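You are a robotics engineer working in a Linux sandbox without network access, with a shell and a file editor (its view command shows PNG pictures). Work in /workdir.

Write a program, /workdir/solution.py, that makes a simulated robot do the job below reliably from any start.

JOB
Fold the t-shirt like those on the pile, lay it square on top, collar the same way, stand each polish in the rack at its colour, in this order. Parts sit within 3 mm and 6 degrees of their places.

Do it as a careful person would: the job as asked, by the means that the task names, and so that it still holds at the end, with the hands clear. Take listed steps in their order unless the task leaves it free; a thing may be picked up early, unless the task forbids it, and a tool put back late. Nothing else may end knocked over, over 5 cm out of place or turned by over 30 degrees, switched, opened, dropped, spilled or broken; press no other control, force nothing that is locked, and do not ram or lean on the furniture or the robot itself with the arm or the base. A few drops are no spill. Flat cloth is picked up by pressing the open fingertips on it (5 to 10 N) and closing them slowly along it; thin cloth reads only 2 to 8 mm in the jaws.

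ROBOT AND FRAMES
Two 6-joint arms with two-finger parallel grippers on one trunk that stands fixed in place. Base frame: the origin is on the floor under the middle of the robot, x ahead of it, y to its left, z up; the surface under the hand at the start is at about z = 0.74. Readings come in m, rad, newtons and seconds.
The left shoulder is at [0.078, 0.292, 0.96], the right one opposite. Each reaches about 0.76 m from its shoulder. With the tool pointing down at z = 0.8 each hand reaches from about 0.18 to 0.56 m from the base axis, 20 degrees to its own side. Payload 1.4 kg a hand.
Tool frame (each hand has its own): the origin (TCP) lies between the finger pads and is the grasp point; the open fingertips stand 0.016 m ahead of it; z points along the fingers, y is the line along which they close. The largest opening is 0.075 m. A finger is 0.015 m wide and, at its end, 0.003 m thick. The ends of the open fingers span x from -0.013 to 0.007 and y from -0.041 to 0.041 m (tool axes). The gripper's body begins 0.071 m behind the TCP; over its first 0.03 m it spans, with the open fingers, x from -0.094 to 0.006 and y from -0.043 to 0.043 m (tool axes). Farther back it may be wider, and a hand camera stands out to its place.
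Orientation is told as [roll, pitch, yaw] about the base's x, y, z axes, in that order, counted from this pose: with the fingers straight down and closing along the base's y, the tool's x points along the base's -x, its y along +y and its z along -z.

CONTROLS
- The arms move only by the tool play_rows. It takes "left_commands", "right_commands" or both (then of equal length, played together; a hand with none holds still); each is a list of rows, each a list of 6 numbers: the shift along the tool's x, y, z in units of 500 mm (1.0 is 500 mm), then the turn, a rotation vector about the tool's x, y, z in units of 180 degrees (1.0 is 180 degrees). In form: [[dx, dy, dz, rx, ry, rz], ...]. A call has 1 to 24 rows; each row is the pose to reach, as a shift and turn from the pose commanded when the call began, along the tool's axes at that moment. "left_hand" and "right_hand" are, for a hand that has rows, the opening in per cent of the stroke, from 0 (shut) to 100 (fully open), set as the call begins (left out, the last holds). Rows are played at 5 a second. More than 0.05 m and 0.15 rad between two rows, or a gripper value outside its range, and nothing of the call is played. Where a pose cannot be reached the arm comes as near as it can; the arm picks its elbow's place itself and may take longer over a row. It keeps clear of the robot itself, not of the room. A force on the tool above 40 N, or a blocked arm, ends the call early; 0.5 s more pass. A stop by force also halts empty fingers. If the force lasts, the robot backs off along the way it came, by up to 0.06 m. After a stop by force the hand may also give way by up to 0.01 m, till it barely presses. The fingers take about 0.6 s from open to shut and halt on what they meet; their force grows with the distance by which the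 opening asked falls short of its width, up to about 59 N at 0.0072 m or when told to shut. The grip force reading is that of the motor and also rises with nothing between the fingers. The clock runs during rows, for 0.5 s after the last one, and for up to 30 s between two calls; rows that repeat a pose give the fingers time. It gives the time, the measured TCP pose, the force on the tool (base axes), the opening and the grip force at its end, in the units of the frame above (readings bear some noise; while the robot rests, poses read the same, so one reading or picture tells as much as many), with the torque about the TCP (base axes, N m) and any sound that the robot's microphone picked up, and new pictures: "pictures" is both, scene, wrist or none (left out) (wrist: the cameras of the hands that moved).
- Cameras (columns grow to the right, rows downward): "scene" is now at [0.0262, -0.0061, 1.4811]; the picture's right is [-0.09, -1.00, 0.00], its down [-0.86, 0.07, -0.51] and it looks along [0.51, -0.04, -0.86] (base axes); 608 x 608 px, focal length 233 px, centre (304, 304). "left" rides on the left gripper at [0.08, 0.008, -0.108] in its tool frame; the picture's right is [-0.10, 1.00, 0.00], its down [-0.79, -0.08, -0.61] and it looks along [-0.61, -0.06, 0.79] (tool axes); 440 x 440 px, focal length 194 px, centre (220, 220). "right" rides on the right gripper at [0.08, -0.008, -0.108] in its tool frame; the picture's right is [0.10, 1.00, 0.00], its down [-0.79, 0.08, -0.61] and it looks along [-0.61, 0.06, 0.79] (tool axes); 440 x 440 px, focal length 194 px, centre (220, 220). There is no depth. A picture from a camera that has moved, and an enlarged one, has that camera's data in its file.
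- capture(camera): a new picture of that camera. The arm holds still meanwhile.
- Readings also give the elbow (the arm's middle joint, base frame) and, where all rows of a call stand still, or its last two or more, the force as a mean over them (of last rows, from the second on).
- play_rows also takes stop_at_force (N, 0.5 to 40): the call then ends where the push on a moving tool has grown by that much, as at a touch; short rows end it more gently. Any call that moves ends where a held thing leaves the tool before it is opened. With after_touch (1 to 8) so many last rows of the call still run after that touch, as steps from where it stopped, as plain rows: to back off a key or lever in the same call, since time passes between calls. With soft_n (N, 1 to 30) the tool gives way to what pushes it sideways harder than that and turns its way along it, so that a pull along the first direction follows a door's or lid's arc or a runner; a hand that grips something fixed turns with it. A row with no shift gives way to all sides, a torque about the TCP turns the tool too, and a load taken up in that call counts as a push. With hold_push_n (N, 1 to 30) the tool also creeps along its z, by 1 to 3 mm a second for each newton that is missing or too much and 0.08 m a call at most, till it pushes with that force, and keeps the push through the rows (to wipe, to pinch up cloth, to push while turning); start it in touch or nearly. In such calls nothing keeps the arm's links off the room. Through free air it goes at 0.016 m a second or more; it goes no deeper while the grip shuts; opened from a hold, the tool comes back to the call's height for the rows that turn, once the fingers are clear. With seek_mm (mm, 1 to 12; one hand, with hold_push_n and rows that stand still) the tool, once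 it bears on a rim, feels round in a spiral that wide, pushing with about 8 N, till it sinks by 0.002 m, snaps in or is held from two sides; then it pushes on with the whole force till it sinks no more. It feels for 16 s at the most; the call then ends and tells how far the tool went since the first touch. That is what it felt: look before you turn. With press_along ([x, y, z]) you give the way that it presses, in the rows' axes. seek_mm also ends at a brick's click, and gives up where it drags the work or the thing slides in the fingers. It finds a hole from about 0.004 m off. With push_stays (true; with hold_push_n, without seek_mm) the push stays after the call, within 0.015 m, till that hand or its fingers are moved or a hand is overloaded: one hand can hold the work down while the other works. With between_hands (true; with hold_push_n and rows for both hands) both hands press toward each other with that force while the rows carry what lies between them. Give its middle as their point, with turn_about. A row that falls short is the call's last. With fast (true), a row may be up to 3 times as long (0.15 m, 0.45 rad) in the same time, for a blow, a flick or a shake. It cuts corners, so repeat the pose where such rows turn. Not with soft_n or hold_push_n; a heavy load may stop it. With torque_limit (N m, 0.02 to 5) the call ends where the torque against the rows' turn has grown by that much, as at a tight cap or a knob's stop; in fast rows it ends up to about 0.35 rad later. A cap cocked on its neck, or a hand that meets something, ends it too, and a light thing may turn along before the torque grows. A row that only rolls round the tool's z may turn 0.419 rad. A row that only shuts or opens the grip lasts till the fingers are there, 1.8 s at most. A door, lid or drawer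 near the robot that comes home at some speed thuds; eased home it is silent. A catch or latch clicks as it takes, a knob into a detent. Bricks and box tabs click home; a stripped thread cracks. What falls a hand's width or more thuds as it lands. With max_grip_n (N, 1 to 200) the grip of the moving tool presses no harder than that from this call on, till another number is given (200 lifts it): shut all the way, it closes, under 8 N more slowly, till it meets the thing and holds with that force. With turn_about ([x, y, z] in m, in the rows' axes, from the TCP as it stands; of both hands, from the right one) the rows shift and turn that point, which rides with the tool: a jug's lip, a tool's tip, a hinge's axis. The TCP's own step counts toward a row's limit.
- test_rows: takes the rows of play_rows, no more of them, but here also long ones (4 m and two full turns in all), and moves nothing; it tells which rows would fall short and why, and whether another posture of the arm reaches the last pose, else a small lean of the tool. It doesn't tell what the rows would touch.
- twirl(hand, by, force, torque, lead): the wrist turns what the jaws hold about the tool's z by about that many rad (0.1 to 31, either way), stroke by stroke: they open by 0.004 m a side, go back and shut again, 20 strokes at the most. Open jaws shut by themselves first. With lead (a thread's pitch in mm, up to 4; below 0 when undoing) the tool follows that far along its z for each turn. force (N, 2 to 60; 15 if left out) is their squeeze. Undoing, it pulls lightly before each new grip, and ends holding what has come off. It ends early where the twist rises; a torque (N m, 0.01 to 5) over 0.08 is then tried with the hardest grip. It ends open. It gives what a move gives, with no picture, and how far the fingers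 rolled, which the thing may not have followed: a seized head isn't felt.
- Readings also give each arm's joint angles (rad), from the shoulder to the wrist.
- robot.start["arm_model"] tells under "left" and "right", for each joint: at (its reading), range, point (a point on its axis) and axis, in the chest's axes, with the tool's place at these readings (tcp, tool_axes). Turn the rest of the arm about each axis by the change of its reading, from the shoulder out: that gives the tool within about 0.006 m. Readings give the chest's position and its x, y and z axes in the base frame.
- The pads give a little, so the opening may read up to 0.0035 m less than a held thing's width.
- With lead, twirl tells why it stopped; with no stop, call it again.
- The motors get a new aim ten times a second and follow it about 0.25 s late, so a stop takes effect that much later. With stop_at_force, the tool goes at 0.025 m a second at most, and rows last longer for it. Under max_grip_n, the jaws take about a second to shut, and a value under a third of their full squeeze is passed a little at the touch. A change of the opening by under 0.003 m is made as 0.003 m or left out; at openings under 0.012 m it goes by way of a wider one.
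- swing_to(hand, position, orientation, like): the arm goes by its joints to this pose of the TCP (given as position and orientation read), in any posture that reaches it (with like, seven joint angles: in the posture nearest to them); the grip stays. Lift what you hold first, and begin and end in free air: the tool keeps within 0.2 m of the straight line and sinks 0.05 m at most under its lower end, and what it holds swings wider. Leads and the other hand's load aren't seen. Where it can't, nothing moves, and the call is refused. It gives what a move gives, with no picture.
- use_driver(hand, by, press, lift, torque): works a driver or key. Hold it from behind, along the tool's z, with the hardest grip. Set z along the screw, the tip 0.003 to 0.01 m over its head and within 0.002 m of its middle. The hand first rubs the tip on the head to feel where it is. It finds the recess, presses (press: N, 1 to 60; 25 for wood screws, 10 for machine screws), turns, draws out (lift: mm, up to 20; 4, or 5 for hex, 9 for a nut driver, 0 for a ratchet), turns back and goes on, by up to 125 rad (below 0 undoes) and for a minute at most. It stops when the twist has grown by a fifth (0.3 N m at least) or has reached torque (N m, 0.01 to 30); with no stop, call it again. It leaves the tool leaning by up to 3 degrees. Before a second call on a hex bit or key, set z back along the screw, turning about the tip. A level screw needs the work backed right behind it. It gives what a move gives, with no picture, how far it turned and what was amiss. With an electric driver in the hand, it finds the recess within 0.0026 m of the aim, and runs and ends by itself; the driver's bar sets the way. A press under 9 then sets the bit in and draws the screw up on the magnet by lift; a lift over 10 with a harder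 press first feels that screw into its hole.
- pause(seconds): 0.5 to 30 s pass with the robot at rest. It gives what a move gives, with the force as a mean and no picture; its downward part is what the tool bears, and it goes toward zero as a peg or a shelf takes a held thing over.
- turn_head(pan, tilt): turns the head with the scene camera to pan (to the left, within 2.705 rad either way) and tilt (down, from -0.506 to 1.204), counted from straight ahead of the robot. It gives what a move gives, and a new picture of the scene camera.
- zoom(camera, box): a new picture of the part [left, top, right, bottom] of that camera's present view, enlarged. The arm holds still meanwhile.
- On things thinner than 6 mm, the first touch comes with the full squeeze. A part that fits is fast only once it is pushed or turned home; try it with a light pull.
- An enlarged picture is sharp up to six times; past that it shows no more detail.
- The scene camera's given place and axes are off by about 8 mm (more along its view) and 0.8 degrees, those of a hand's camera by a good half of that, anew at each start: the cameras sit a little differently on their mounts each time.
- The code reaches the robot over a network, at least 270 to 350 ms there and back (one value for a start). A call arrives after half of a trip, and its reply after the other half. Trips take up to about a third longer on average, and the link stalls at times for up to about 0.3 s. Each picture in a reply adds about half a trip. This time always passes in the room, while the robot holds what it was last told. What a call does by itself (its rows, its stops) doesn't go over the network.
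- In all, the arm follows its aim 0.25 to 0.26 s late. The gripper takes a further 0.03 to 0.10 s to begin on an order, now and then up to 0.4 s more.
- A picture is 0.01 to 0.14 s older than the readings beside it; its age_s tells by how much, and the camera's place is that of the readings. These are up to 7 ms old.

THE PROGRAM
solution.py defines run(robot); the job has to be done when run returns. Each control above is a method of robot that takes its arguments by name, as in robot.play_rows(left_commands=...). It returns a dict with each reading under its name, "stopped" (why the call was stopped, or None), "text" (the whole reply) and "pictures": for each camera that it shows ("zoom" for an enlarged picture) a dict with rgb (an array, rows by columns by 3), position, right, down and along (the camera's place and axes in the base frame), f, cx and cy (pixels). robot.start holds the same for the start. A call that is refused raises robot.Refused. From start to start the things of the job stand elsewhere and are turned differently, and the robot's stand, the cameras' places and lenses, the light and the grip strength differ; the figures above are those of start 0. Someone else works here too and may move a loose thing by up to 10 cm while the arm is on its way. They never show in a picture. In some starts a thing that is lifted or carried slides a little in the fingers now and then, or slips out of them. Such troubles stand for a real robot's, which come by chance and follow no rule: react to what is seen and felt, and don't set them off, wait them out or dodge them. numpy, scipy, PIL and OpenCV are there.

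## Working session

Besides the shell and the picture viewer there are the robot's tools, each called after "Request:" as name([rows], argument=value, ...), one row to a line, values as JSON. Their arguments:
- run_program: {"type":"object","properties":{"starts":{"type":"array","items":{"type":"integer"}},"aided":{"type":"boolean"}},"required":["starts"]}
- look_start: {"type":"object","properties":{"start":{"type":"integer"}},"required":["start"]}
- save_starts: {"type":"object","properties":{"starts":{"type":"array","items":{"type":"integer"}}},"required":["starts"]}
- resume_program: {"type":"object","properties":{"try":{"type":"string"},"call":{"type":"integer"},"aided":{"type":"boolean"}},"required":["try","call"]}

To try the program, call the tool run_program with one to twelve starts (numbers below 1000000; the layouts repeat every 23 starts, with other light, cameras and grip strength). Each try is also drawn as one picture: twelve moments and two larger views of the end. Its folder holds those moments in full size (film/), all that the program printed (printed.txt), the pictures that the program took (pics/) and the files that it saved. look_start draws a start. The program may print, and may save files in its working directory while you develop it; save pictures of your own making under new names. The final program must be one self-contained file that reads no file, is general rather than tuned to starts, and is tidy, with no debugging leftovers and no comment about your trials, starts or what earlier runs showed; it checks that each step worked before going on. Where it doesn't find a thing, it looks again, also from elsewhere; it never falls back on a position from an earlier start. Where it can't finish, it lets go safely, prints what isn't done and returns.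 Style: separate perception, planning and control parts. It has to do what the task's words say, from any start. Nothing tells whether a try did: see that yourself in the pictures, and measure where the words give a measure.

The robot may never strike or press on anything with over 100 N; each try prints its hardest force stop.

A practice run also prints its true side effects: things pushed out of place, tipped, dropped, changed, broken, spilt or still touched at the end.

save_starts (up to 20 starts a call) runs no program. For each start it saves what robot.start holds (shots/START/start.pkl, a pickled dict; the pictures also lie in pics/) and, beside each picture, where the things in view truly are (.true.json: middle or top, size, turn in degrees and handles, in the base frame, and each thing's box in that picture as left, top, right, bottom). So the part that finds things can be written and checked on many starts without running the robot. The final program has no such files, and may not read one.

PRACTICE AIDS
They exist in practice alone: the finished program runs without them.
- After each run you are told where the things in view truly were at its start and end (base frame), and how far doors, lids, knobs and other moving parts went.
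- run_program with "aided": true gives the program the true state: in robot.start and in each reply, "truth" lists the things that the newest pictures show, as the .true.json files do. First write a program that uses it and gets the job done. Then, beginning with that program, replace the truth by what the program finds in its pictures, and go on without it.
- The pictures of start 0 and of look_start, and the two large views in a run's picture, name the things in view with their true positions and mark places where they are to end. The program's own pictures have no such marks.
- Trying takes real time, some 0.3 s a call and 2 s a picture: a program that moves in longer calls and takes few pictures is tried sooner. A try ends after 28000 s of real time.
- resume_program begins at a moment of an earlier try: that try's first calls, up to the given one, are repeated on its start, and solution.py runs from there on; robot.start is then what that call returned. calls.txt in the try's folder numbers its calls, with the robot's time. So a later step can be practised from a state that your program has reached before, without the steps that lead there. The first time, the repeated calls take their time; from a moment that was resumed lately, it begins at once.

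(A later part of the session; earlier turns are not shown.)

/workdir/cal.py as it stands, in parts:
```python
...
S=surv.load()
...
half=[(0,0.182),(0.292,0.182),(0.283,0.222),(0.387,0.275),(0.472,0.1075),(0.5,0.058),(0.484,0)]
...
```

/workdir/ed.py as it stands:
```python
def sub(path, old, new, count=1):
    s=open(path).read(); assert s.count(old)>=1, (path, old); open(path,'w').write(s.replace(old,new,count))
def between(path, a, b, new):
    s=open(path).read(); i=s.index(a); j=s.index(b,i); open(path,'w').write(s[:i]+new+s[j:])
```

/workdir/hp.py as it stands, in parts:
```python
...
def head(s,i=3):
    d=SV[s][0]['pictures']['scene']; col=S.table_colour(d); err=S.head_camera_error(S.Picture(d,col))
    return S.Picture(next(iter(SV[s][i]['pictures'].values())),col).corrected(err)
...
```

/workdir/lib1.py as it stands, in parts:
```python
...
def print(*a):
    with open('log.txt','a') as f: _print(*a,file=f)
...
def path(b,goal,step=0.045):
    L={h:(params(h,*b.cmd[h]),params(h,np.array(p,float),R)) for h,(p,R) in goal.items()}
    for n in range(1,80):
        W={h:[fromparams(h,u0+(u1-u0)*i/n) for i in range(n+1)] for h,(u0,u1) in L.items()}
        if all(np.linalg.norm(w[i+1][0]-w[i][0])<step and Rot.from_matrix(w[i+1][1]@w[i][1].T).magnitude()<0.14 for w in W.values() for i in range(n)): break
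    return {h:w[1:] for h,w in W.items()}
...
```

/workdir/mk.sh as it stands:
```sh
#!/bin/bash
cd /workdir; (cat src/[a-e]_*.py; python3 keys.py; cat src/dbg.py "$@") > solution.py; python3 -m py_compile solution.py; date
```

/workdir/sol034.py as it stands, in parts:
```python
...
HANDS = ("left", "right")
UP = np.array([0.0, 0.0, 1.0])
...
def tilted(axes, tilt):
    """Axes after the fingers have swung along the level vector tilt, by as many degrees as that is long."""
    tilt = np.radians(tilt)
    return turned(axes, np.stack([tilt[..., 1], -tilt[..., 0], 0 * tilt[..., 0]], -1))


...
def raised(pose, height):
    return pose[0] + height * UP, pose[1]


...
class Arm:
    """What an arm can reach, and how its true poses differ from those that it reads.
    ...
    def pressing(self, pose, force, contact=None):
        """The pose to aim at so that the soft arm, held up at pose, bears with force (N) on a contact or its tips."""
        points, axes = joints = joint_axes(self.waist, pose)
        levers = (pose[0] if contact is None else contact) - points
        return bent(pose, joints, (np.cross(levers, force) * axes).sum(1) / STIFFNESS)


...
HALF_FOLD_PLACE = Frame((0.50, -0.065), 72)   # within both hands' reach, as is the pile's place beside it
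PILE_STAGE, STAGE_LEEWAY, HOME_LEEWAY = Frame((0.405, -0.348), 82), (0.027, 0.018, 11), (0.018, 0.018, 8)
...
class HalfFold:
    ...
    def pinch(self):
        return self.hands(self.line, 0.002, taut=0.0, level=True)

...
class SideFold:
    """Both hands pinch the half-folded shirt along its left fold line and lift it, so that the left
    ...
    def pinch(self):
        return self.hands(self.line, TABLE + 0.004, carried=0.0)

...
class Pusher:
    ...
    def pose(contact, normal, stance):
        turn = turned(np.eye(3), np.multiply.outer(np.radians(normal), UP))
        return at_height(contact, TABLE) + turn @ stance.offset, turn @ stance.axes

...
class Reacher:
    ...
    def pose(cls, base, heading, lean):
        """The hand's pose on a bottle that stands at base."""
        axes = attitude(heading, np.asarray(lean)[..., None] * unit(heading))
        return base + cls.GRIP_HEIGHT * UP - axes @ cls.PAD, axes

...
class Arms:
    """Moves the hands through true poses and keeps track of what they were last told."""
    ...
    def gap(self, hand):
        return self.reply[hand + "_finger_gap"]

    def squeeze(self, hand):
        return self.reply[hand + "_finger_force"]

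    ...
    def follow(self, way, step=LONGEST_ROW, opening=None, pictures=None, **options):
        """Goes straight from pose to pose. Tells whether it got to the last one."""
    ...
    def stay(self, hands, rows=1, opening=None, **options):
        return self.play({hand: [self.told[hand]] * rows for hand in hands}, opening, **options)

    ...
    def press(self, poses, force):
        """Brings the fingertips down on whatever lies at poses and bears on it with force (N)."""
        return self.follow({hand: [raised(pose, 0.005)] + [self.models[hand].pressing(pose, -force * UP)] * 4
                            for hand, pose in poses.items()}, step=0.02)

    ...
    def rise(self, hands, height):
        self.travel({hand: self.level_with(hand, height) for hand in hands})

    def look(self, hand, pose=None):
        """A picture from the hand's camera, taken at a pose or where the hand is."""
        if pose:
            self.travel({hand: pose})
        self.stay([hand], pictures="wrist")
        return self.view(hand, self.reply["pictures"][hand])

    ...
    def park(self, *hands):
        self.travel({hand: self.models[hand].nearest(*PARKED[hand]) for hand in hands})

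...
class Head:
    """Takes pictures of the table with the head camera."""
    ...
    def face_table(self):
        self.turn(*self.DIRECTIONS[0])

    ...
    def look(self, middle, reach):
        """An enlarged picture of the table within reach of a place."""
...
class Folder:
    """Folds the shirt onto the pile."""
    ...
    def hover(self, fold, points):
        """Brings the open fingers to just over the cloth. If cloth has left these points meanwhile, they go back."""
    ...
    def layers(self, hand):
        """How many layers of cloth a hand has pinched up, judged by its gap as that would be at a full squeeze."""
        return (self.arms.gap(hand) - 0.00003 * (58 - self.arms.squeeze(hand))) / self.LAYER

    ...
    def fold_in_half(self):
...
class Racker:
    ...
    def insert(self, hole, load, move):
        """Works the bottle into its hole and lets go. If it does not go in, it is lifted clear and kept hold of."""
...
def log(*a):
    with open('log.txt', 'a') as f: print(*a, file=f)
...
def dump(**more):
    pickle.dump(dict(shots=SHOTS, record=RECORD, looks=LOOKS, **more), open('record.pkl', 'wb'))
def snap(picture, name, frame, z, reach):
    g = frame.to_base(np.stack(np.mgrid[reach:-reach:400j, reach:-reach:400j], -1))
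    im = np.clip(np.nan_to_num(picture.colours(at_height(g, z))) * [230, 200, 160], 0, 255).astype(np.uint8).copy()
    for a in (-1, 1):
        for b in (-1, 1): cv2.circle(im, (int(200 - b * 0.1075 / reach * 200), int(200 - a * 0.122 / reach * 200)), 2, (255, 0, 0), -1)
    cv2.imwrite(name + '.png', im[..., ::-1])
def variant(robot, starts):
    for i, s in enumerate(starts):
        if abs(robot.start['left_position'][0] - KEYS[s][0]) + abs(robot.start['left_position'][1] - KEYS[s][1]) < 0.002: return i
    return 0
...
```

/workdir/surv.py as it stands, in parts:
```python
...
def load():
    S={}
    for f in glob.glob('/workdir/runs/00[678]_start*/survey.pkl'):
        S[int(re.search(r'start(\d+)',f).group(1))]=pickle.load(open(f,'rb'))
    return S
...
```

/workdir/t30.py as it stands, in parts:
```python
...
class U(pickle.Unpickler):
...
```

```bash
cd /workdir; cat src/e_polish.py src/e_run.py src/c_polish.py
```

```text
class Racker:
    """Moves the polishes with the left hand. Each is known by the number of its hole."""
    SQUEEZE, SHIRT_REACH = 40, 0.18

    def __init__(self, arms, head):
        self.arms, self.head = arms, head
        self.rack = self.colours = self.reacher = None
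        self.feet, self.seated, self.levels = {}, set(), []

    def views(self):
        """Pictures of the polishes' side of the table, the head's and then the hand's, while they are asked for."""
        self.arms.park("left")
        yield from self.head.looks(POLISH_AREA[0].origin, 0.36)
        for place, heading in POLISH_VIEWS:
            yield self.arms.look("left", self.arms.models["left"].nearest(place, attitude(heading)))

    def take_stock(self, picture, rack):
        if self.colours is None:
            self.colours = rack.colours
        self.rack, self.reacher = rack, Reacher(self.arms.models["left"], rack)
        self.feet = bottles_by_colour(picture, rack, self.colours)
        if len(self.feet) == len(HOLES):
            self.seated = {hole for hole in self.seated if rack.covers(self.feet[hole])}
        self.feet.update({hole: rack.seats[hole] for hole in self.seated})
        log('SURVEY', self.rack.frame, self.rack.likeness, self.seated, {int(h): f.round(3) for h, f in self.feet.items()})  #DBG

    def survey(self):
        """Finds the rack and the bottles. It looks on till all are in the rack or one is seen that is not."""
        found = False
        for picture in self.views():
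            rack = Rack(picture, self.rack and self.rack.frame)
            if rack.likeness > 0.45:
                self.take_stock(picture, rack)
                found = True
                if len(self.seated) == len(HOLES) or len(self.feet) > len(self.seated):
                    break
        if not found:
            raise Trouble("the rack is not in sight")

    def others(self, hole):
        return [foot for other, foot in self.feet.items() if other != hole]

    def holding(self):
        return 0.01 < self.arms.gap("left") < 0.018

    def see_bottle(self, guess, reaches):
        """A picture from the hand's camera, a bottle's pose within reach of a guess, and the share of it that was found."""
        picture = self.arms.look("left")
        bottle, _ = fit_bottle(picture, guess, reaches)
        close_up = self.arms.close_up("left", bottle[0] + 0.022 * UP, 0.035)
        keep('see', self, picture, close=close_up, guess=guess, first=bottle, reaches=reaches, tool=self.arms.pose('left'), truth=self.arms.reply.get('truth'))  #DBG
        return picture, *refit_bottle(close_up, bottle)

    def take(self, hole, move):
        """Picks a bottle up by its cap. Gives how it sits in the hand, or None if it was not there."""
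        foot = self.feet[hole]
        pose = Reacher.pose(foot, move.pick, move.lean)
        self.arms.travel({"left": raised(pose, Reacher.CARRY)}, {"left": raised(pose, 0.04)}, opening=Reacher.OPENING)
        _, bottle, share = self.see_bottle((foot, np.eye(3)), (0.022, 0.022, 0))
        log('PRE', hole, (1000 * (bottle[0] - foot)).round(1), round(share, 2))  #DBG
        if share > 0.55:
            pose = Reacher.pose(bottle[0] + Reacher.GRIP_HEIGHT * (bottle[1][:, 2] - UP), move.pick, move.lean)
            self.arms.follow({"left": [raised(pose, 0.02), raised(pose, -0.001)]}, 0.012)
            self.arms.stay(["left"], opening=0.0, max_grip_n=self.SQUEEZE)
        load = Load(self.arms.pose("left"), bottle)
        if not self.holding():
            self.arms.stay(["left"], opening=Reacher.OPENING)
        self.arms.follow({"left": [raised(pose, Reacher.CARRY)]}, 0.02)
        return load if self.holding() else None

    def bring(self, load, move, height):
        """Carries the bottle till it hangs at a height over its goal. Gives the tool's axes there."""
        pose = load.hand(move.goal, Reacher.pose(move.goal, move.put, move.lean)[1])
        self.arms.travel({"left": raised(pose, Reacher.CARRY)}, {"left": raised(pose, height)})
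        return pose[1]

    def sight(self, load):
        """A picture from the hand's camera, and how the bottle sits in the hand now."""
        picture, bottle, share = self.see_bottle(load.bottle(self.arms.pose("left")), (0.012, 0.012, 0.012))
        log('HELD', round(share, 2), 'moved', (1000 * (bottle[0] - load.bottle(self.arms.pose('left'))[0])).round(1), 'tilt', np.degrees(bottle[1][:2, 2]).round(1))  #DBG
        return picture, Load(self.arms.pose("left"), bottle) if share > 0.4 else load

    def let_go(self):
        here = self.arms.pose("left")
        self.arms.follow({"left": [raised(here, -0.004)] * 2})
        self.arms.stay(["left"], 2, opening=Reacher.RELEASE)
        self.arms.follow({"left": [raised(here, 0.03), raised(here, Reacher.CARRY)]}, 0.016)

    def set_down(self, load, move):
        """Stands the bottle on the table."""
        axes = self.bring(load, move, 0.02)
        _, load = self.sight(load)
        pose = load.hand(move.goal, load.upright(axes))
        self.arms.follow({"left": [pose] + [self.reacher.arm.pressing(pose, -1.5 * UP, move.goal)] * 2}, 0.006)
        log('SET', (1000 * (load.bottle(self.arms.pose('left'))[0] - move.goal)).round(1))  #DBG
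        self.let_go()

    def sight_rack(self, picture, hole, load):
        """The rack's pose as the hand's camera sees it, or None. Its level is best known from when it was empty."""
        hand = self.arms.pose("left")
        guess = flat_pose(self.rack.frame, np.median(self.levels or [RACK_TOP]))
        rack, share = fit_rack(picture, guess, hiding(hand, [load.bottle(hand)[0]] + self.others(hole)),
                               0.0015 if self.levels else 0.0075)
        log('SIGHT', hole, 'rack', (1000 * (rack[0] - guess[0])).round(1), round(share, 2)); SHOTS[-1].update(rack_pose=rack, hole=hole)  #DBG
        if share > 0.7:
            self.levels.append(rack[0][2])
        return rack if share > 0.5 else None

    def work_in(self, load, rim, axes, direction):
        """One try at the hole. Tells whether the bottle is in."""
        def depth_after(poses):
            self.arms.follow({"left": [(place + off / 2, turn) for place, turn in poses]})
            o = load.bottle(self.arms.pose('left'))[0] - rim; log('STAGE', len(poses), (1000 * np.r_[Frame((0, 0), direction).to_local(o), o[2]]).round(1))  #DBG
            return rim[2] - load.bottle(self.arms.pose("left"))[0][2]

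        scoop = load.scoop(self.reacher.arm, rim, axes, direction)
        off = self.arms.settle("left", scoop.above)
        if depth_after(scoop.gentle) < 0.004 and depth_after(scoop.harder) < 0.002:
            return False
        return depth_after(scoop.righting) > 0.006 and self.holding()

    def insert(self, hole, load, move):
        """Works the bottle into its hole and lets go. If it does not go in, it is lifted clear and kept hold of."""
        axes = self.bring(load, move, 0.032)
        for swerve in (0, 0, 40, -40):
            if not self.holding():
                break
            picture, load = self.sight(load)
            rack, axes = self.sight_rack(picture, hole, load), load.upright(axes)
            if rack is None:
                break
            rim = rim_of(rack, hole)
            if self.work_in(load, rim, axes, move.put + 180 + swerve):
                log('TRY IN')  #DBG
                self.let_go()
                self.seated.add(hole)
                return
            log('TRY RIM')  #DBG
            self.arms.follow({"left": [raised(self.arms.pose("left"), 0.014), load.hand(rim + 0.022 * UP, axes)]}, 0.008)
        self.arms.follow({"left": [load.hand(move.goal + Reacher.CARRY * UP, axes)]}, 0.02)

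    def put_back(self, hole, load, move):
        """Stands a bottle that did not go in on the table again."""
        self.survey()
        spot = self.reacher.free_spot(move.goal, self.others(hole))
        self.set_down(load, move._replace(goal=spot, put=self.reacher.arm.bearing(spot)))

    def move_aside(self, hole):
        """Takes a bottle to a free spot. Tells whether there was a way."""
        spot = self.reacher.free_spot(self.feet[hole], self.others(hole))
        move = self.reacher.move(self.feet[hole], spot, self.others(hole))
        log('ASIDE', hole, move)  #DBG
        load = move and self.take(hole, move)
        if load:
            self.set_down(load, move)
        return bool(move)

    def clear_the_way(self):
        """Stands aside the bottles that the shirt would sweep over."""
        for _ in range(2 * len(HOLES)):
            self.survey()
            near = [hole for hole, foot in self.feet.items() if foot[1] < self.SHIRT_REACH and not self.rack.covers(foot)]
            if not any(self.move_aside(hole) for hole in sorted(near, key=lambda hole: self.feet[hole][0])):
                return

    def fill(self):
        """Fills the rack from its far side on."""
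        tries = collections.Counter()
        while True:
            self.survey()
            waiting = [hole for hole in self.feet if hole not in self.seated and tries[hole] < 3]
            if not waiting:
                break
            waiting.sort(key=lambda hole: -length(self.rack.seats[hole] - self.reacher.arm.waist))
            moves = ((hole, self.reacher.move(self.feet[hole], self.rack.seats[hole], self.others(hole))) for hole in waiting)
            hole, move = next((pair for pair in moves if pair[1]), (min(waiting, key=tries.__getitem__), None))
            log('MOVE', hole, move)  #DBG
            tries[hole] += 1
            if move is None:
                self.move_aside(hole)
            elif load := self.take(hole, move):
                self.insert(hole, load, move)
                if self.holding():
                    self.put_back(hole, load, move)
        if len(self.seated) < len(HOLES):
            raise Trouble(f"only {len(self.seated)} of {len(HOLES)} polishes stand in the rack")


def attempt(arms, goal, *steps):
    """Does steps in order and tells whether all of them worked. If one fails, the hands let go and leave."""
    try:
        for step in steps:
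            step()
    except (Trouble, arms.robot.Refused) as trouble:
        log(traceback.format_exc())  #DBG
        print(f"Not done: {goal} ({trouble}).")
        arms.withdraw()
        return False
    print(f"Done: {goal}.")
    return True


def run(robot):
    arms = Arms(robot)
    head = Head(robot)
    folder, racker = Folder(arms, head), Racker(arms, head)
    if not attempt(arms, "getting ready", lambda: arms.park(*HANDS), head.face_table, folder.calibrate):
        print("Not done: the shirt is not folded and the polishes are not in the rack.")
        return
    attempt(arms, "making room for the shirt", racker.clear_the_way)
    attempt(arms, "folding the shirt onto the pile", folder.fold_in_half, folder.fetch_pile, folder.fold_onto_pile)
    attempt(arms, "leaving the pile in its place", folder.return_pile)
    attempt(arms, "standing the polishes in the rack", racker.fill)



class Reacher:
    """Plans how the left hand holds a bottle by its cap: leaning enough to reach, and clear of other things."""
    OPENING, RELEASE, GRIP_HEIGHT, PAD, CARRY = 0.04, 0.025, 0.045, np.array([-0.001, 0.0, -0.01]), 0.075
    LEANS, TURNS, SPAN = np.arange(14, 59, 2.0), np.arange(-100, 101, 10.0), 0.503
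    SIDING = Frame((0.4, 0.35), 0), 0.09, 0.1
    CAMERA = np.array([(x, 0.0, -0.11) for x in (0.0, 0.02, 0.04)]
                      + [LENS + (0.79 * up + 0.61 * back, 0.008 + y, 0.61 * up - 0.79 * back)
                         for up in (-0.022, 0, 0.022) for y in (-0.022, 0, 0.022) for back in (-0.002, 0.026)])

    def __init__(self, arm, rack):
        self.arm, self.rack = arm, rack

    @classmethod
    def pose(cls, base, heading, lean):
        """The hand's pose on a bottle that stands at base."""
        axes = attitude(heading, np.asarray(lean)[..., None] * unit(heading))
        return base + cls.GRIP_HEIGHT * UP - axes @ cls.PAD, axes

    def clearance(self, place, axes, opening, bottles):
        """How far the hand keeps from the table, the rack and the bottles that stand at these places."""
        fingers = [(x, side * min(opening / 2 + 0.003 + 0.34 * back, 0.043), -back) for back in np.arange(0, 0.12, 0.015)
                   for x in (0.007, -0.001 - 0.3 * back, -0.009 - 0.65 * back) for side in (-1, 1)]
        points = place[..., None, :] + np.r_[fingers, self.CAMERA] @ np.swapaxes(axes, -1, -2)
        outside = (abs(self.rack.frame.to_local(points)) - RACK_SIZE / 2).max(-1)
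        room = 0.008 + np.minimum(points[..., 2] - TABLE, np.maximum(outside, points[..., 2] - RACK_TOP))
        for bottle in bottles:
            radius = np.where(points[..., 2] > TABLE + 0.04, CAP_RADIUS, BOTTLE_RADIUS)
            room = np.minimum(room, np.maximum(length(points[..., :2] - bottle[:2]) - radius,
                                               points[..., 2] - TABLE - BOTTLE_HEIGHT))
        return room.min(-1)

    def headings(self, base, opening, others):
        """For each lean the best heading of the hand at a bottle's place, and what it costs."""
        leans, turns = np.meshgrid(self.LEANS, self.TURNS, indexing="ij")
        headings = self.arm.bearing(base) + turns
        place, axes = self.pose(base, headings, leans)
        room = self.clearance(place, axes, opening, others)
        if self.rack.covers(base):
            room = np.minimum(room, self.clearance(*self.pose(base + 0.007 * UP, headings, leans + Load.TILT), opening, others))
        costs = 0.002 * abs(turns) + 60 * np.maximum(0, 0.018 - room)
        usable = room > 0.007
        for height, span in ((0, self.SPAN), (0.035, self.SPAN), (self.CARRY, self.SPAN + 0.006)):
            usable &= self.arm.reaches(place + height * UP, axes, span)
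        costs[~usable] = np.inf
        return headings[np.arange(len(leans)), costs.argmin(1)], costs.min(1)

    def move(self, source, goal, others):
        """The cheapest way to take a bottle from source to goal, or None."""
        picks, pick_costs = self.headings(source, self.OPENING, others)
        puts, put_costs = self.headings(goal, self.RELEASE, others)
        costs = pick_costs + put_costs + 0.012 * self.LEANS
        best = costs.argmin()
        return Move(costs[best], self.LEANS[best], picks[best], puts[best], goal) if costs[best] < np.inf else None

    def free_spot(self, source, others):
        """A place on the table that is clear of the shirt, the rack and the other bottles."""
        spots = grid(*self.SIDING, 0.01).reshape(-1, 2)
        room = np.min([length(spots - foot[:2]) for foot in others] + [0.4 * length(spots - self.rack.frame.origin)], 0)
        return at_height(spots[np.argmax(np.minimum(room, 0.1) - 0.02 * length(spots - source[:2]))], TABLE)


Move = collections.namedtuple("Move", "cost lean pick put goal")


class Load:
    """How a bottle sits in the hand: its foot and axes, in the tool's axes."""
    TILT, SHORT = 7, 0.004

    def __init__(self, hand, bottle):
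        self.foot, self.axes = (bottle[0] - hand[0]) @ hand[1], hand[1].T @ bottle[1]

    def bottle(self, hand):
        return hand[0] + hand[1] @ self.foot, hand[1] @ self.axes

    def hand(self, foot, axes):
        """The pose with these axes in which the bottle's foot is at a place."""
        return foot - axes @ self.foot, axes

    def upright(self, axes):
        """The tool's axes, turned if the bottle is clearly aslant in them."""
        tilt = np.cross(axes @ self.axes[:, 2], UP)
        return turned(axes, tilt * (1 - 0.02 / length(tilt))) if length(tilt) > 0.035 else axes

    def scoop(self, arm, rim, axes, direction):
        """Poses that work the bottle into a hole. From above it, the tilted foot dips in with its low edge
        and is drawn against the hole's wall, which centres it: gently, then harder. Last it is righted."""
        def step(short, tilt, swerve, pull, push):
            way = at_height(unit(direction + swerve), 0.0)
            foot = rim - short * self.SHORT * way
            pose = self.hand(foot, turned(axes, np.radians(tilt * self.TILT) * np.cross(UP, way)))
            return arm.pressing(pose, pull * way - push * UP, foot)

        def draw(first, last):
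            return [step(max(0, 1 - pull), 1, 35 * np.sin(2 * np.pi * t), pull, 0.9)
                    for t, pull in zip(np.linspace(1 / 7, 1, 7), np.linspace(first, last, 7))]

        return Scoop(raised(step(1, 1, 0, 0, 0), 0.007), [step(1, 1, 0, 0, push) for push in (0, 0.5, 0.9)] + draw(0.2, 0.9),
                     draw(1.1, 1.8), [step(0, 1 - t, 0, 0.8 * (1 - t), 1 + 1.5 * t) for t in (0.25, 0.5, 0.75, 1, 1)])


Scoop = collections.namedtuple("Scoop", "above gentle harder righting")
```

```bash
cd /workdir; cat t43.py; python3 t43.py 2>&1 | tail -70; cat t30.py | head -30; ls runs | tail -15
```

```text
import sys,glob,numpy as np,os,re
os.chdir('/tmp'); sys.path.insert(0,'/workdir'); import solution as S
from t30 import U
from scipy.spatial.transform import Rotation as R
def P(rec,k,h):
    tag,aim,err,rep=rec[k]; A=S.Arm(h,err[h]); ax=R.from_euler('xyz',rep[h+'_orientation']).as_matrix()@S.TOOL_DOWN
    return A.true((np.array(rep[h+'_position'])+S.TIP*ax[:,2],ax))
rows=[]
for d in sorted(glob.glob('/workdir/runs/03[14]_start*')):
    r=U(open(d+'/record.pkl','rb')).load(); rec=r['record']; h='left'
    idx=[i for i,x in enumerate(rec) if x[0].startswith('pinch') and len(x[1])==2 and x[3]['left_finger_gap']>0.06 and x[3]['right_finger_gap']>0.06]
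    i=idx[0]; rep=rec[i][3]; p,ax=P(rec,i,h); p0,a0=P(rec,i-1,h); aim0=S.Arm(h,rec[i][2][h]).true(rec[i-1][1][h])
    js=[k for k in range(i+1,len(rec)) if h in rec[k][1] and rec[k][0].startswith('pinch')][:3]; rp=rec[js[-1]][3]; p2,a2=P(rec,js[-1],h)
    y=ax[:,1]; lay=(rp[h+'_finger_gap']-0.00003*(58-rp[h+'_finger_force']))/0.0016
    tq=np.array(rep[h+'_wrist_torque'])@np.cross(y,S.UP)
    rows.append((lay,f"{d[14:17]}/{d[23:]:3s} layers {lay:.1f} hover {1000*(p0-aim0[0])@y:5.1f} land {1000*(p-aim0[0])@y:5.1f} slide {1000*(p2-p)@y:5.1f} z {1000*(p[2]-0.74):4.1f} lvl {np.degrees(np.arcsin(ax[2,1])):4.1f} end {np.degrees(np.arcsin(a2[2,1])):4.1f} Fz {rep[h+'_ft_force'][2]:4.1f} Fy {np.array(rep[h+'_ft_force'])@y:4.1f} tq {tq:5.2f} gap1 {1000*rec[js[0]][3][h+'_finger_gap']:.1f} grip {rp[h+'_finger_force']:.0f} R {rp['right_finger_force']:.0f} q4 {np.degrees(rec[i][2][h][3]):.1f} q5 {np.degrees(rec[i][2][h][4]):.1f}"))
for _,l in sorted(rows): print(l)
034/18  layers 1.7 hover   0.9 land  -4.9 slide  11.7 z -0.2 lvl -0.8 end  1.6 Fz  7.4 Fy -0.7 tq  0.31 gap1 3.6 grip 55 R 36 q4 -1.7 q5 0.4
031/14  layers 2.1 hover   2.4 land  -3.3 slide  11.9 z  2.5 lvl -0.4 end  2.1 Fz  7.6 Fy -2.1 tq  0.21 gap1 5.7 grip 59 R 48 q4 1.3 q5 1.0
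034/5   layers 2.2 hover   2.4 land  -5.1 slide   9.0 z  0.1 lvl -1.2 end  0.7 Fz  6.2 Fy -1.2 tq  0.13 gap1 5.0 grip 50 R 28 q4 2.8 q5 -2.3
031/10  layers 3.0 hover   2.2 land  -3.1 slide  13.9 z  0.8 lvl -0.6 end  2.5 Fz  9.1 Fy  2.9 tq  0.43 gap1 8.2 grip 48 R 18 q4 1.2 q5 -1.5
034/13  layers 3.0 hover   2.4 land  -3.0 slide  14.6 z  2.9 lvl -0.8 end  2.2 Fz  7.8 Fy -3.0 tq  0.31 gap1 7.5 grip 56 R 35 q4 -0.3 q5 -0.8
034/19  layers 3.3 hover   1.9 land  -4.3 slide   7.8 z  1.7 lvl -0.9 end  0.7 Fz  7.2 Fy  0.5 tq  0.15 gap1 9.2 grip 42 R 34 q4 1.4 q5 -0.9
031/21  layers 3.3 hover   1.0 land  -1.9 slide   7.6 z  5.8 lvl -0.5 end  1.0 Fz  7.8 Fy -3.3 tq  0.20 gap1 5.6 grip 47 R 24 q4 1.9 q5 1.6
031/0   layers 3.4 hover   0.2 land  -2.8 slide  10.0 z  3.4 lvl -0.8 end  1.3 Fz  6.4 Fy -3.1 tq  0.29 gap1 6.0 grip 38 R 36 q4 -4.6 q5 -1.7
034/2   layers 3.4 hover   2.1 land  -4.1 slide   7.4 z  1.4 lvl -0.9 end  0.5 Fz  8.1 Fy  0.6 tq  0.28 gap1 8.8 grip 44 R 24 q4 -2.9 q5 -0.4
031/17  layers 3.5 hover   1.6 land  -2.6 slide  10.6 z  4.4 lvl -0.4 end  1.7 Fz  6.9 Fy -2.4 tq  0.23 gap1 9.6 grip 40 R 27 q4 3.2 q5 -1.7
031/4   layers 3.6 hover   2.1 land  -5.5 slide   7.7 z -1.4 lvl -1.3 end  0.2 Fz  7.5 Fy -1.3 tq  0.23 gap1 9.5 grip 40 R 37 q4 0.6 q5 -0.9
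031/9   layers 3.6 hover   2.0 land  -1.9 slide   9.8 z  3.1 lvl -0.9 end  1.3 Fz  9.0 Fy -2.7 tq  0.24 gap1 9.2 grip 44 R 27 q4 -0.4 q5 0.1
034/3   layers 3.6 hover   2.2 land  -1.3 slide  12.6 z  4.6 lvl -0.2 end  2.3 Fz  8.5 Fy  1.0 tq  0.37 gap1 5.8 grip 59 R 26 q4 -1.4 q5 -0.5
034/16  layers 3.6 hover   0.7 land  -3.9 slide   6.0 z  3.3 lvl -0.6 end  0.6 Fz  7.3 Fy -0.7 tq  0.21 gap1 11.2 grip 26 R 40 q4 1.3 q5 2.2
031/5   layers 3.7 hover   1.4 land  -4.4 slide   4.1 z  0.5 lvl -1.1 end -0.1 Fz  4.2 Fy -1.9 tq  0.09 gap1 9.3 grip 39 R 35 q4 2.7 q5 -2.3
031/1   layers 3.8 hover   1.7 land  -2.6 slide   9.2 z  3.4 lvl -0.6 end  1.3 Fz  8.2 Fy  0.2 tq  0.34 gap1 9.4 grip 45 R 6 q4 -1.9 q5 2.0
034/15  layers 4.1 hover   2.4 land  -3.6 slide   4.9 z  1.9 lvl -0.8 end  0.1 Fz  8.9 Fy -1.2 tq  0.10 gap1 8.0 grip 11 R 28 q4 2.5 q5 -3.0
031/8   layers 4.1 hover   2.0 land  -4.5 slide   5.7 z  2.2 lvl -0.8 end  0.5 Fz  8.3 Fy -2.8 tq  0.23 gap1 12.1 grip 27 R 27 q4 1.9 q5 0.8
034/22  layers 4.2 hover   2.3 land  -1.0 slide   1.8 z  5.5 lvl -0.1 end  0.6 Fz  8.8 Fy  0.1 tq -0.14 gap1 11.7 grip 40 R 28 q4 4.6 q5 -0.1
034/20  layers 4.4 hover   1.5 land  -1.4 slide   9.8 z  3.6 lvl -0.4 end  1.7 Fz  8.5 Fy  0.2 tq  0.25 gap1 8.6 grip 6 R 37 q4 1.7 q5 2.8
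031/11  layers 4.5 hover   0.8 land  -2.4 slide   4.8 z  3.2 lvl -0.4 end  0.5 Fz  5.5 Fy -2.6 tq  0.21 gap1 10.7 grip 36 R 11 q4 0.5 q5 -0.6
031/7   layers 4.5 hover   1.6 land  -0.7 slide   1.5 z  4.4 lvl -0.2 end -0.0 Fz  7.6 Fy  1.8 tq  0.04 gap1 8.8 grip 6 R 29 q4 -0.2 q5 -1.3
034/12  layers 4.5 hover   1.3 land  -1.3 slide   4.2 z  5.4 lvl -0.4 end  0.5 Fz  9.7 Fy -0.6 tq  0.31 gap1 8.8 grip 7 R 31 q4 -2.0 q5 -0.5
034/6   layers 4.7 hover   2.2 land  -0.7 slide   5.3 z  7.0 lvl -0.1 end  1.1 Fz 10.1 Fy  0.0 tq  0.04 gap1 9.0 grip 10 R 47 q4 3.1 q5 -0.1
import pickle,sys,numpy as np,json,glob
np.set_printoptions(suppress=True,linewidth=200)
class U(pickle.Unpickler):
    def find_class(s,m,n):
        try: return super().find_class(m,n)
        except Exception: return type(n,(),{'__init__':lambda s,*a:None,'__new__':lambda c,*a:object.__new__(c)})
def rel(tr):
    sl=sorted([t for t in tr if t['name'].startswith('folded')],key=lambda t:t['centre'][2]); sh=[t for t in tr if t['name']=='green t-shirt']
    if not sl or not sh: return 'n/a'
    top=sl[-1]; sh=sh[0]; a=np.radians(top['yaw']+90); R=np.array([[np.cos(a),np.sin(a)],[-np.sin(a),np.cos(a)]])
    f=lambda p:np.round(1000*np.r_[R@(np.array(p[:2])-top['centre'][:2]),p[2]-0.782]).astype(int).tolist()
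    return dict(c=f(sh['centre']),corners=[f(p) for p in sh['corners']],neck=f(sh['neck']),top=round(1000*(sh['top_z']-0.782)),open=sh['lies_open'])
if __name__=='__main__':
  for s in [1,4,5,7,11,12,15]:
    r=U(open(f'runs/023_start{s}/record.pkl','rb')).load()
    L=r['looks']
    for name,pic,col,err,tr,*c in L:
        if name in('return_pile',) or (name=='fold_onto_pile' and pic is [l for l in L if l[0]=='fold_onto_pile'][-1][1]):
            print(s,name[:4],rel(tr))
  for s in range(6):
    for f in glob.glob(f'shots/{s}/pics/*scene*.true.json'):
        t=json.load(open(f)); t=t if isinstance(t,list) else t.get('things',t)
        print(s,[(x['centre'],x.get('yaw')) for x in t if x['name'].startswith('folded')])
033_start2021
033_start2022
033_start2023
034_start12
034_start13
034_start15
034_start16
034_start18
034_start19
034_start2
034_start20
034_start22
034_start3
034_start5
034_start6
```

```bash
cd /workdir; grep -h "^CAL" runs/031_start5/log.txt runs/034_start5/log.txt; grep -n "pinch\|LAYERS\|PRESSED" runs/034_start18/log.txt | cut -c1-170 | tail -32; ls runs | grep "^031" | tr '\n' ' '; cat keys.py; cat fake.py | head -50; grep -n "^SHIRT\|^HALF" runs/034_start18/log.txt
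```

```text
CAL left 0.7591339648173207 [ 0.4  0.3  0.2  2.7 -2.3 -3.7] [12. 12. -6. 21. -0.  2.  0. -1. -3. -1.]
CAL right 0.751778093883357 [ 0.3  0.   0.2  1.7 -0.4 -1.1] [ 7. -1. -1. 20. -1. -3. -2.  4. -7.  1.]
CAL left 0.7862957937584804 [ 0.5  0.2  0.3  2.8 -2.3 -3.7] [12. 11. -6. 19.  0.  2. -0. -2. -2. -1.]
CAL right 0.7796486090775988 [-0.1  0.1  0.   1.9 -0.8 -1.3] [ 5.  3.  1. 22. -1. -3. -2.  2. -7.  1.]
110: 136.3 pinch:1478 l7 p [0.454 0.008 0.737] err [10 -7 24] rot [-1 -2  0] F [0 0 7] gap 49.9 0 
111: 136.3 pinch:1478 r7 p [ 0.457 -0.288  0.744] err [15  3 20] rot [ 2 -3  0] F [ 1 -1  8] gap 49.9 0 
112:PRESSED {'left': array([-5.,  1., -5.]), 'right': array([-2., -2.,  2.])}
113: 140.1 pinch:1480 l1 p [0.456 0.007 0.737] err [12 -8 24] rot [-1 -3  0] F [ 4 -3  6] gap 7.0 5 
114: 140.1 pinch:1480 r1 p [ 0.457 -0.288  0.744] err [15  4 21] rot [ 2 -3  0] F [ 1 -1 10] gap 9.1 5 
115: 141.6 pinch:1481 l1 p [0.456 0.008 0.737] err [12 -7 23] rot [-1 -3  0] F [ 2 -2  7] gap 2.9 50 
116: 141.6 pinch:1481 r1 p [ 0.457 -0.287  0.744] err [15  4 21] rot [ 2 -3  0] F [-2  0  8] gap 3.1 55 
117: 142.8 pinch:1482 l2 p [0.456 0.008 0.737] err [12 -7 23] rot [-1 -3  0] F [ 2 -2  8] gap 2.9 49 
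118: 142.8 pinch:1482 r2 p [ 0.457 -0.288  0.744] err [15  4 21] rot [ 2 -3  0] F [-2  0  9] gap 3.1 55 
119:LAYERS {'left': 1.65, 'right': 1.87}
226: 274.7 pinch:1478 l7 p [0.424 0.056 0.74 ] err [ 12 -10  19] rot [-2 -3  0] F [-1  0  7] gap 72.5 0 
227: 274.7 pinch:1478 r7 p [ 0.377 -0.12   0.749] err [20 13 22] rot [ 3 -4  0] F [ 1  0 13] gap 72.0 0 
228:PRESSED {'left': array([-5.,  3., -4.]), 'right': array([ 1., -0.,  5.])}
229: 280.8 pinch:1480 l1 p [0.435 0.051 0.739] err [ 23 -15  18] rot [-3 -5 -1] F [0 0 6] gap 3.6 9 
230: 280.8 pinch:1480 r1 p [ 0.378 -0.118  0.749] err [22 14 22] rot [ 3 -4  0] F [-1 -1 12] gap 10.1 4 
231: 282.3 pinch:1481 l1 p [0.435 0.051 0.739] err [ 23 -15  18] rot [-3 -5 -1] F [-1  1  6] gap 2.9 55 
232: 282.3 pinch:1481 r1 p [ 0.379 -0.118  0.749] err [22 14 22] rot [ 3 -4  0] F [-1 -1 10] gap 6.7 36 
233: 283.5 pinch:1482 l2 p [0.435 0.051 0.739] err [ 23 -15  18] rot [-3 -5 -1] F [-1  0  7] gap 2.9 55 
234: 283.5 pinch:1482 r2 p [ 0.379 -0.118  0.749] err [22 14 22] rot [ 3 -4  0] F [-1  0 11] gap 6.7 36 
235:LAYERS {'left': 1.75, 'right': 3.78}
236: 285.3 pinch:1475 l2 p [0.431 0.054 0.739] err [ 19 -12  18] rot [-2 -4 -1] F [ 2 -2  6] gap 27.8 0 
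237: 286.6 pinch:1476 l2 p [0.43  0.056 0.756] err [-1  2 -8] rot [1 1 0] F [ 6 -5 -3] gap 27.8 0 
238: 288.0 pinch:1477 l3 p [0.422 0.036 0.763] err [ 0  2 -6] rot [0 0 0] F [ 1  0 -1] gap 71.5 0 
239: 290.4 pinch:1478 l8 p [0.42  0.038 0.741] err [ 18 -14  26] rot [-3 -3  0] F [ 0 -1 10] gap 71.5 0 
240:PRESSED {'left': array([-3.,  4., -3.])}
241: 295.6 pinch:1480 l1 p [0.432 0.032 0.741] err [ 30 -19  26] rot [-4 -6 -1] F [ 6 -4  7] gap 10.8 6 
242: 297.1 pinch:1481 l1 p [0.432 0.033 0.74 ] err [ 30 -19  26] rot [-4 -6 -1] F [ 2 -1  8] gap 7.2 31 
243: 298.3 pinch:1482 l2 p [0.432 0.033 0.74 ] err [ 30 -19  26] rot [-4 -6 -1] F [ 2 -1  8] gap 7.2 31 
244:LAYERS {'left': 3.99, 'right': 3.78}
031_start0 031_start1 031_start10 031_start11 031_start14 031_start17 031_start21 031_start4 031_start5 031_start7 031_start8 031_start9 import pickle,glob
K={int(f.split('/')[-2]):pickle.load(open(f,'rb'))['left_position'][:2] for f in glob.glob('/workdir/shots/*/start.pkl')}
print('KEYS='+repr(K))
"""kinematic dry run of solution.py: checks row limits and reach"""
import numpy as np, pickle, sys, os, traceback
from scipy.spatial.transform import Rotation as Rot
import lib1 as L, surv
class Fake:
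    class Refused(Exception): pass
    def __init__(s,start):
        s.start=pickle.load(open(f'/workdir/shots/{start}/start.pkl','rb')); s.sv=surv.load()[start%23]
        s.p={h:(np.array(s.start[h+'_position']),L.rpy2R(s.start[h+'_orientation'])) for h in L.H}; s.t=0; s.gap={h:0.075 for h in L.H}
    def rep(s,**k):
        d={'clock':s.t,'stopped':None,'text':'clock','pictures':{h:s.start['pictures'][h] for h in L.H}}
        for h in L.H:
            p,R=s.p[h]; d[h+'_position']=p; d[h+'_orientation']=Rot.from_matrix(R@L.R0).as_euler('xyz'); d[h+'_ft_force']=[0,0,0]; d[h+'_finger_gap']=max(0.014 if h=='left' else 0.006,s.gap[h]); d[h+'_finger_force']=0
        d.update(k); return d
    def pause(s,**k): return s.rep()
    def turn_head(s,**k): return s.rep(pictures=s.sv[0]['pictures'])
    def zoom(s,**k): return s.rep(pictures={'zoom':s.sv[3]['pictures']['zoom'] if k['camera']=='scene' and k['box'][2]<330 else s.sv[0]['pictures']['scene']})
    def play_rows(s,**k):
        for h in L.H:
            if h+'_commands' not in k: continue
            p0,Q=s.p[h]; prev=(p0,Q); n=len(k[h+'_commands']); assert 1<=n<=24
            if h+'_hand' in k: s.gap[h]=k[h+'_hand']*0.00075
            bad=[]
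            for r in k[h+'_commands']:
                p=p0+Q@np.array(r[:3])*0.5; R=Q@Rot.from_rotvec(np.array(r[3:])*np.pi).as_matrix(); m=3 if k.get('fast') else 1
                assert np.linalg.norm(p-prev[0])<=0.05*m and Rot.from_matrix(R@prev[1].T).magnitude()<=0.15*m,'row too long'
                tp=p+L.TIP*R[:,2]; D,a,q1,q3,q4,q5,q6=j=L.joints(h,tp,R); cam=p+R@[0.08,0,-0.108]
                if D>0.512 or abs(q4)>1.5 or abs(q6)>2.04 or abs(q5)>1.5 or D<0.17 or cam[2]<0.765: bad.append((np.round(tp,3),np.round(j,2),round(cam[2],3)))
                prev=(p,R)
            if bad: print('  t',round(s.t,1),h,len(bad),bad[-1])
            s.p[h]=prev
        s.t+=n*0.2+0.9; return s.rep()
if __name__=='__main__':
    os.chdir('/tmp'); sys.path.insert(0,'/workdir'); import solution as S
    S.calibrated=lambda h,v,t:(S.Arm(h),1.0)
    S.find_bottles0=S.find_bottles; S.fit_bottle=lambda p,pose,*a:(pose,0.9); S.fit_rack=lambda p,f,*a:(f,0.9); S.Folder.find_half=lambda s:(s.arms.park(*S.HANDS),setattr(s,'half',type('H',(),dict(frame=S.HALF_FOLD_PLACE,points=s.shirt.points))))
    S.has_moved=lambda p,q:False; S.lies_neatly=lambda *a:True; S.Racker.clear_the_way=S.Racker.fill=lambda s:s.survey()
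    S.Folder.find_pile=lambda s,e: (s.arms.look("right",S.view_of(s.arms.models["right"],e.origin,0.33,100)),e)[1]
    for st in map(int,sys.argv[1:]):
        open('log.txt','w'); f=Fake(st); print('start',st)
        try: S.run(f)
        except Exception: traceback.print_exc()
        print('  time',round(f.t))
6:SHIRT F(0.2135,-0.1395,-0.0) 0.36300000002078336 0.498
49:SHIRT F(0.2135,-0.1395,0.0) 0.363000000014553 0.498
102:SHIRT F(0.2135,-0.1395,0.0) 0.3630000000224321 0.498
139:HALF F(0.5109,-0.0557,72.8) 0.9976639747619629 0.24026939378839685
218:HALF F(0.5105,-0.0562,73.1) 0.9976304173469543 0.24107503621752463
```

```bash
cd /workdir; cat > mkcal.py <<'E'
import glob,pickle,numpy as np,sys
from t30 import U
out={}
for d in sorted(glob.glob('/workdir/runs/03[14]_start*')):
    r=U(open(d+'/record.pkl','rb')).load(); s=int(d.split('start')[1])
    out[s]={h:np.round(r['record'][-1][2][h],5).tolist() for h in ('left','right')}
open('cal.py','w').write('ERRS='+repr(out)+'\n')
print(sorted(out))
E
python3 mkcal.py
cat > x11.py <<'E'
from scipy.spatial.transform import Rotation as _R
STARTS = [18, 14, 5, 10, 13, 21, 0, 2, 17, 4, 9, 3]
def trial(f, fold, hands, tilt, straight, force, name):
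    arms = f.arms
    poses = {h: fold.pinch()[h] for h in hands}
    poses['left'] = (poses['left'][0], tilted(poses['left'][1], -tilt * fold.line.left))
    arms.follow({h: [raised(poses[h], 0.025)] * 3 for h in hands}, opening=fold.OPENING)
    if straight:
        arms.follow({h: [raised(p, 0.005), raised(p, -0.006)] + [arms.models[h].pressing(p, -force * UP)] * 4 for h, p in poses.items()}, step=0.02)
    else: arms.press(poses, force)
    p, ax = arms.pose('left'); y = ax[:, 1]; rep = arms.reply
    arms.stay(hands, opening=0.0, max_grip_n=7); g1 = arms.gap('left')
    arms.stay(hands, opening=0.0, max_grip_n=200)
    arms.stay(hands, 2); p2, a2 = arms.pose('left')
    log(f"TRIAL {name} tilt {tilt} str {straight} f {force} layers {f.layers('left'):.1f} land {1000*(p-poses['left'][0])@y:5.1f} slide {1000*(p2-p)@y:5.1f} z {1000*(p[2]-0.74):4.1f} lvl {np.degrees(np.arcsin(ax[2,1])):4.1f} end {np.degrees(np.arcsin(a2[2,1])):4.1f} Fz {rep['left_ft_force'][2]:4.1f} tq {np.array(rep['left_wrist_torque'])@np.cross(y,UP):5.2f} gap1 {1000*g1:.1f} grip {arms.squeeze('left'):.0f} R {f.layers('right'):.1f}")
def undo(f, fold, hands, name):
    arms = f.arms
    for o in (0.03, 0.05, fold.OPENING): arms.stay(hands, opening=o)
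    arms.follow({h: [raised(arms.pose(h), 0.03)] for h in hands})
def run(robot):
    LIMIT[0] = 400
    V = variant(robot, STARTS); s = STARTS[V]
    try:
        arms = Arms(robot); head = Head(robot); f = Folder(arms, head)
        arms.park(*HANDS); head.face_table()
        for h in HANDS: arms.models[h] = Arm(h, np.array(ERRS[s][h]))
        f.fold_in_half()
        fold = SideFold(arms.models, f.half.frame, PILE_STAGE)
        f.hover(fold, f.half.points)
        trial(f, fold, HANDS, [2, 4][V % 2], 1, 8, 'a')
        undo(f, fold, HANDS, 'a')
        arms.rise(HANDS, 0.15); arms.park(*HANDS); snap(head.look(f.half.frame.origin, 0.3), 'b_undo', HALF_FOLD_PLACE, 0.748, 0.3)
        f.hover(fold, f.half.points[:4] * 1.0) or f.hover(fold, f.half.points)
        for i, (t, st) in enumerate((([4, 2][V % 2], 1), (0, 0), (3, 0))):
            trial(f, fold, HANDS if i == 0 else ['left'], t, st, 8, 'bcd'[i])
            undo(f, fold, ['left'], 'b')
        undo(f, fold, ['right'], 'b')
        arms.rise(HANDS, 0.15); arms.park(*HANDS); snap(head.look(f.half.frame.origin, 0.3), 'c_undo', HALF_FOLD_PLACE, 0.748, 0.3)
    except BaseException: log(traceback.format_exc()); print(traceback.format_exc()[-300:])
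    dump()
E
grep -n "def has_moved" -A14 src/b_perception.py
python3 - <<'E'
import sys,os
os.chdir('/tmp'); sys.path.insert(0,'/workdir'); import solution as S, numpy as np
m={h:S.Arm(h) for h in S.HANDS}; f=S.SideFold(m,S.HALF_FOLD_PLACE,S.PILE_STAGE); p=f.pinch()['left']
a=S.tilted(p[1],-2*f.line.left); print(p[1][:,1]@np.r_[f.line.left,0], np.degrees(np.arcsin(a[2,1])))
E
```

```text
[0, 1, 2, 3, 4, 5, 6, 7, 8, 9, 10, 11, 12, 13, 14, 15, 16, 17, 18, 19, 20, 21, 22]
237:def has_moved(picture, points):
238-    """Whether the bare table shows at many of the points at which there was cloth."""
239-    red, green, blue = np.nan_to_num(picture.colours(points)).T
240-    log('BARE', np.mean((red > 0.5) & (abs(red - green) < 0.1 * red) & (abs(red - blue) < 0.15 * red)))  #DBG
241-    return np.mean((red > 0.5) & (abs(red - green) < 0.1 * red) & (abs(red - blue) < 0.15 * red)) > 0.025
242-
243-
244-class Target:
245-    """The flat shirt as a calibration target: the distance from each place to an edge of its green."""
246-    STEP = 0.001
247-
248-    def __init__(self, picture, shirt):
249-        places = grid(Frame(shirt.frame.point(shirt.length / 2), 0), 0.36, 0.36, self.STEP)
250-        green = greenness(picture.colours(at_height(places, CLOTH_TOP))) > 0.22
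251-        green = patches(green, 1)[0]
-0.9999999999999998 2.000000000000002
```

```bash
cd /workdir; python3 - <<'E'
from ed import *
sub('x11.py', "        f.hover(fold, f.half.points[:4] * 1.0) or f.hover(fold, f.half.points)\n", "        f.hover(fold, f.half.points)\n")
sub('x11.py', "STARTS = [", "has_moved = lambda *a: False\nSTARTS = [")
E
./mk.sh cal.py x11.py; python3 fake.py 18 14; cat /tmp/log.txt | grep TRIAL
```

```text
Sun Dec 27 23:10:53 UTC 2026
start 18
                                                                                                                                                                                                                                                     ~~~^^^^^^^^^^^^^^^^^^^^^
KeyError: 'left_wrist_torque'

  time 57
start 14
                                                                                                                                                                                                                                                     ~~~^^^^^^^^^^^^^^^^^^^^^
KeyError: 'left_wrist_torque'

  time 57
    log(f"TRIAL {name} tilt {tilt} str {straight} f {force} layers {f.layers('left'):.1f} land {1000*(p-poses['left'][0])@y:5.1f} slide {1000*(p2-p)@y:5.1f} z {1000*(p[2]-0.74):4.1f} lvl {np.degrees(np.arcsin(ax[2,1])):4.1f} end {np.degrees(np.arcsin(a2[2,1])):4.1f} Fz {rep['left_ft_force'][2]:4.1f} tq {np.array(rep['left_wrist_torque'])@np.cross(y,UP):5.2f} gap1 {1000*g1:.1f} grip {arms.squeeze('left'):.0f} R {f.layers('right'):.1f}")
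```

```bash
cd /workdir; sed -i "s/d\[h+'_ft_force'\]=\[0,0,0\];/d[h+'_ft_force']=[0,0,0]; d[h+'_wrist_torque']=[0,0,0];/" fake.py; python3 fake.py 18 14; cat /tmp/log.txt | grep TRIAL
```

```text
start 18
  time 127
start 14
  time 127
TRIAL a tilt 4 str 1 f 8 layers 7.7 land -23.5 slide   0.0 z -18.8 lvl -0.8 end -0.8 Fz  0.0 tq  0.00 gap1 14.0 grip 0 R 2.7
TRIAL b tilt 2 str 1 f 8 layers 7.7 land -20.8 slide   0.0 z -18.4 lvl -2.3 end -2.3 Fz  0.0 tq  0.00 gap1 14.0 grip 0 R 2.7
TRIAL c tilt 0 str 0 f 8 layers 7.7 land -18.0 slide   0.0 z -18.1 lvl -3.9 end -3.9 Fz  0.0 tq  0.00 gap1 14.0 grip 0 R 2.7
TRIAL d tilt 3 str 0 f 8 layers 7.7 land -22.2 slide   0.0 z -18.6 lvl -1.6 end -1.6 Fz  0.0 tq  0.00 gap1 14.0 grip 0 R 2.7
```

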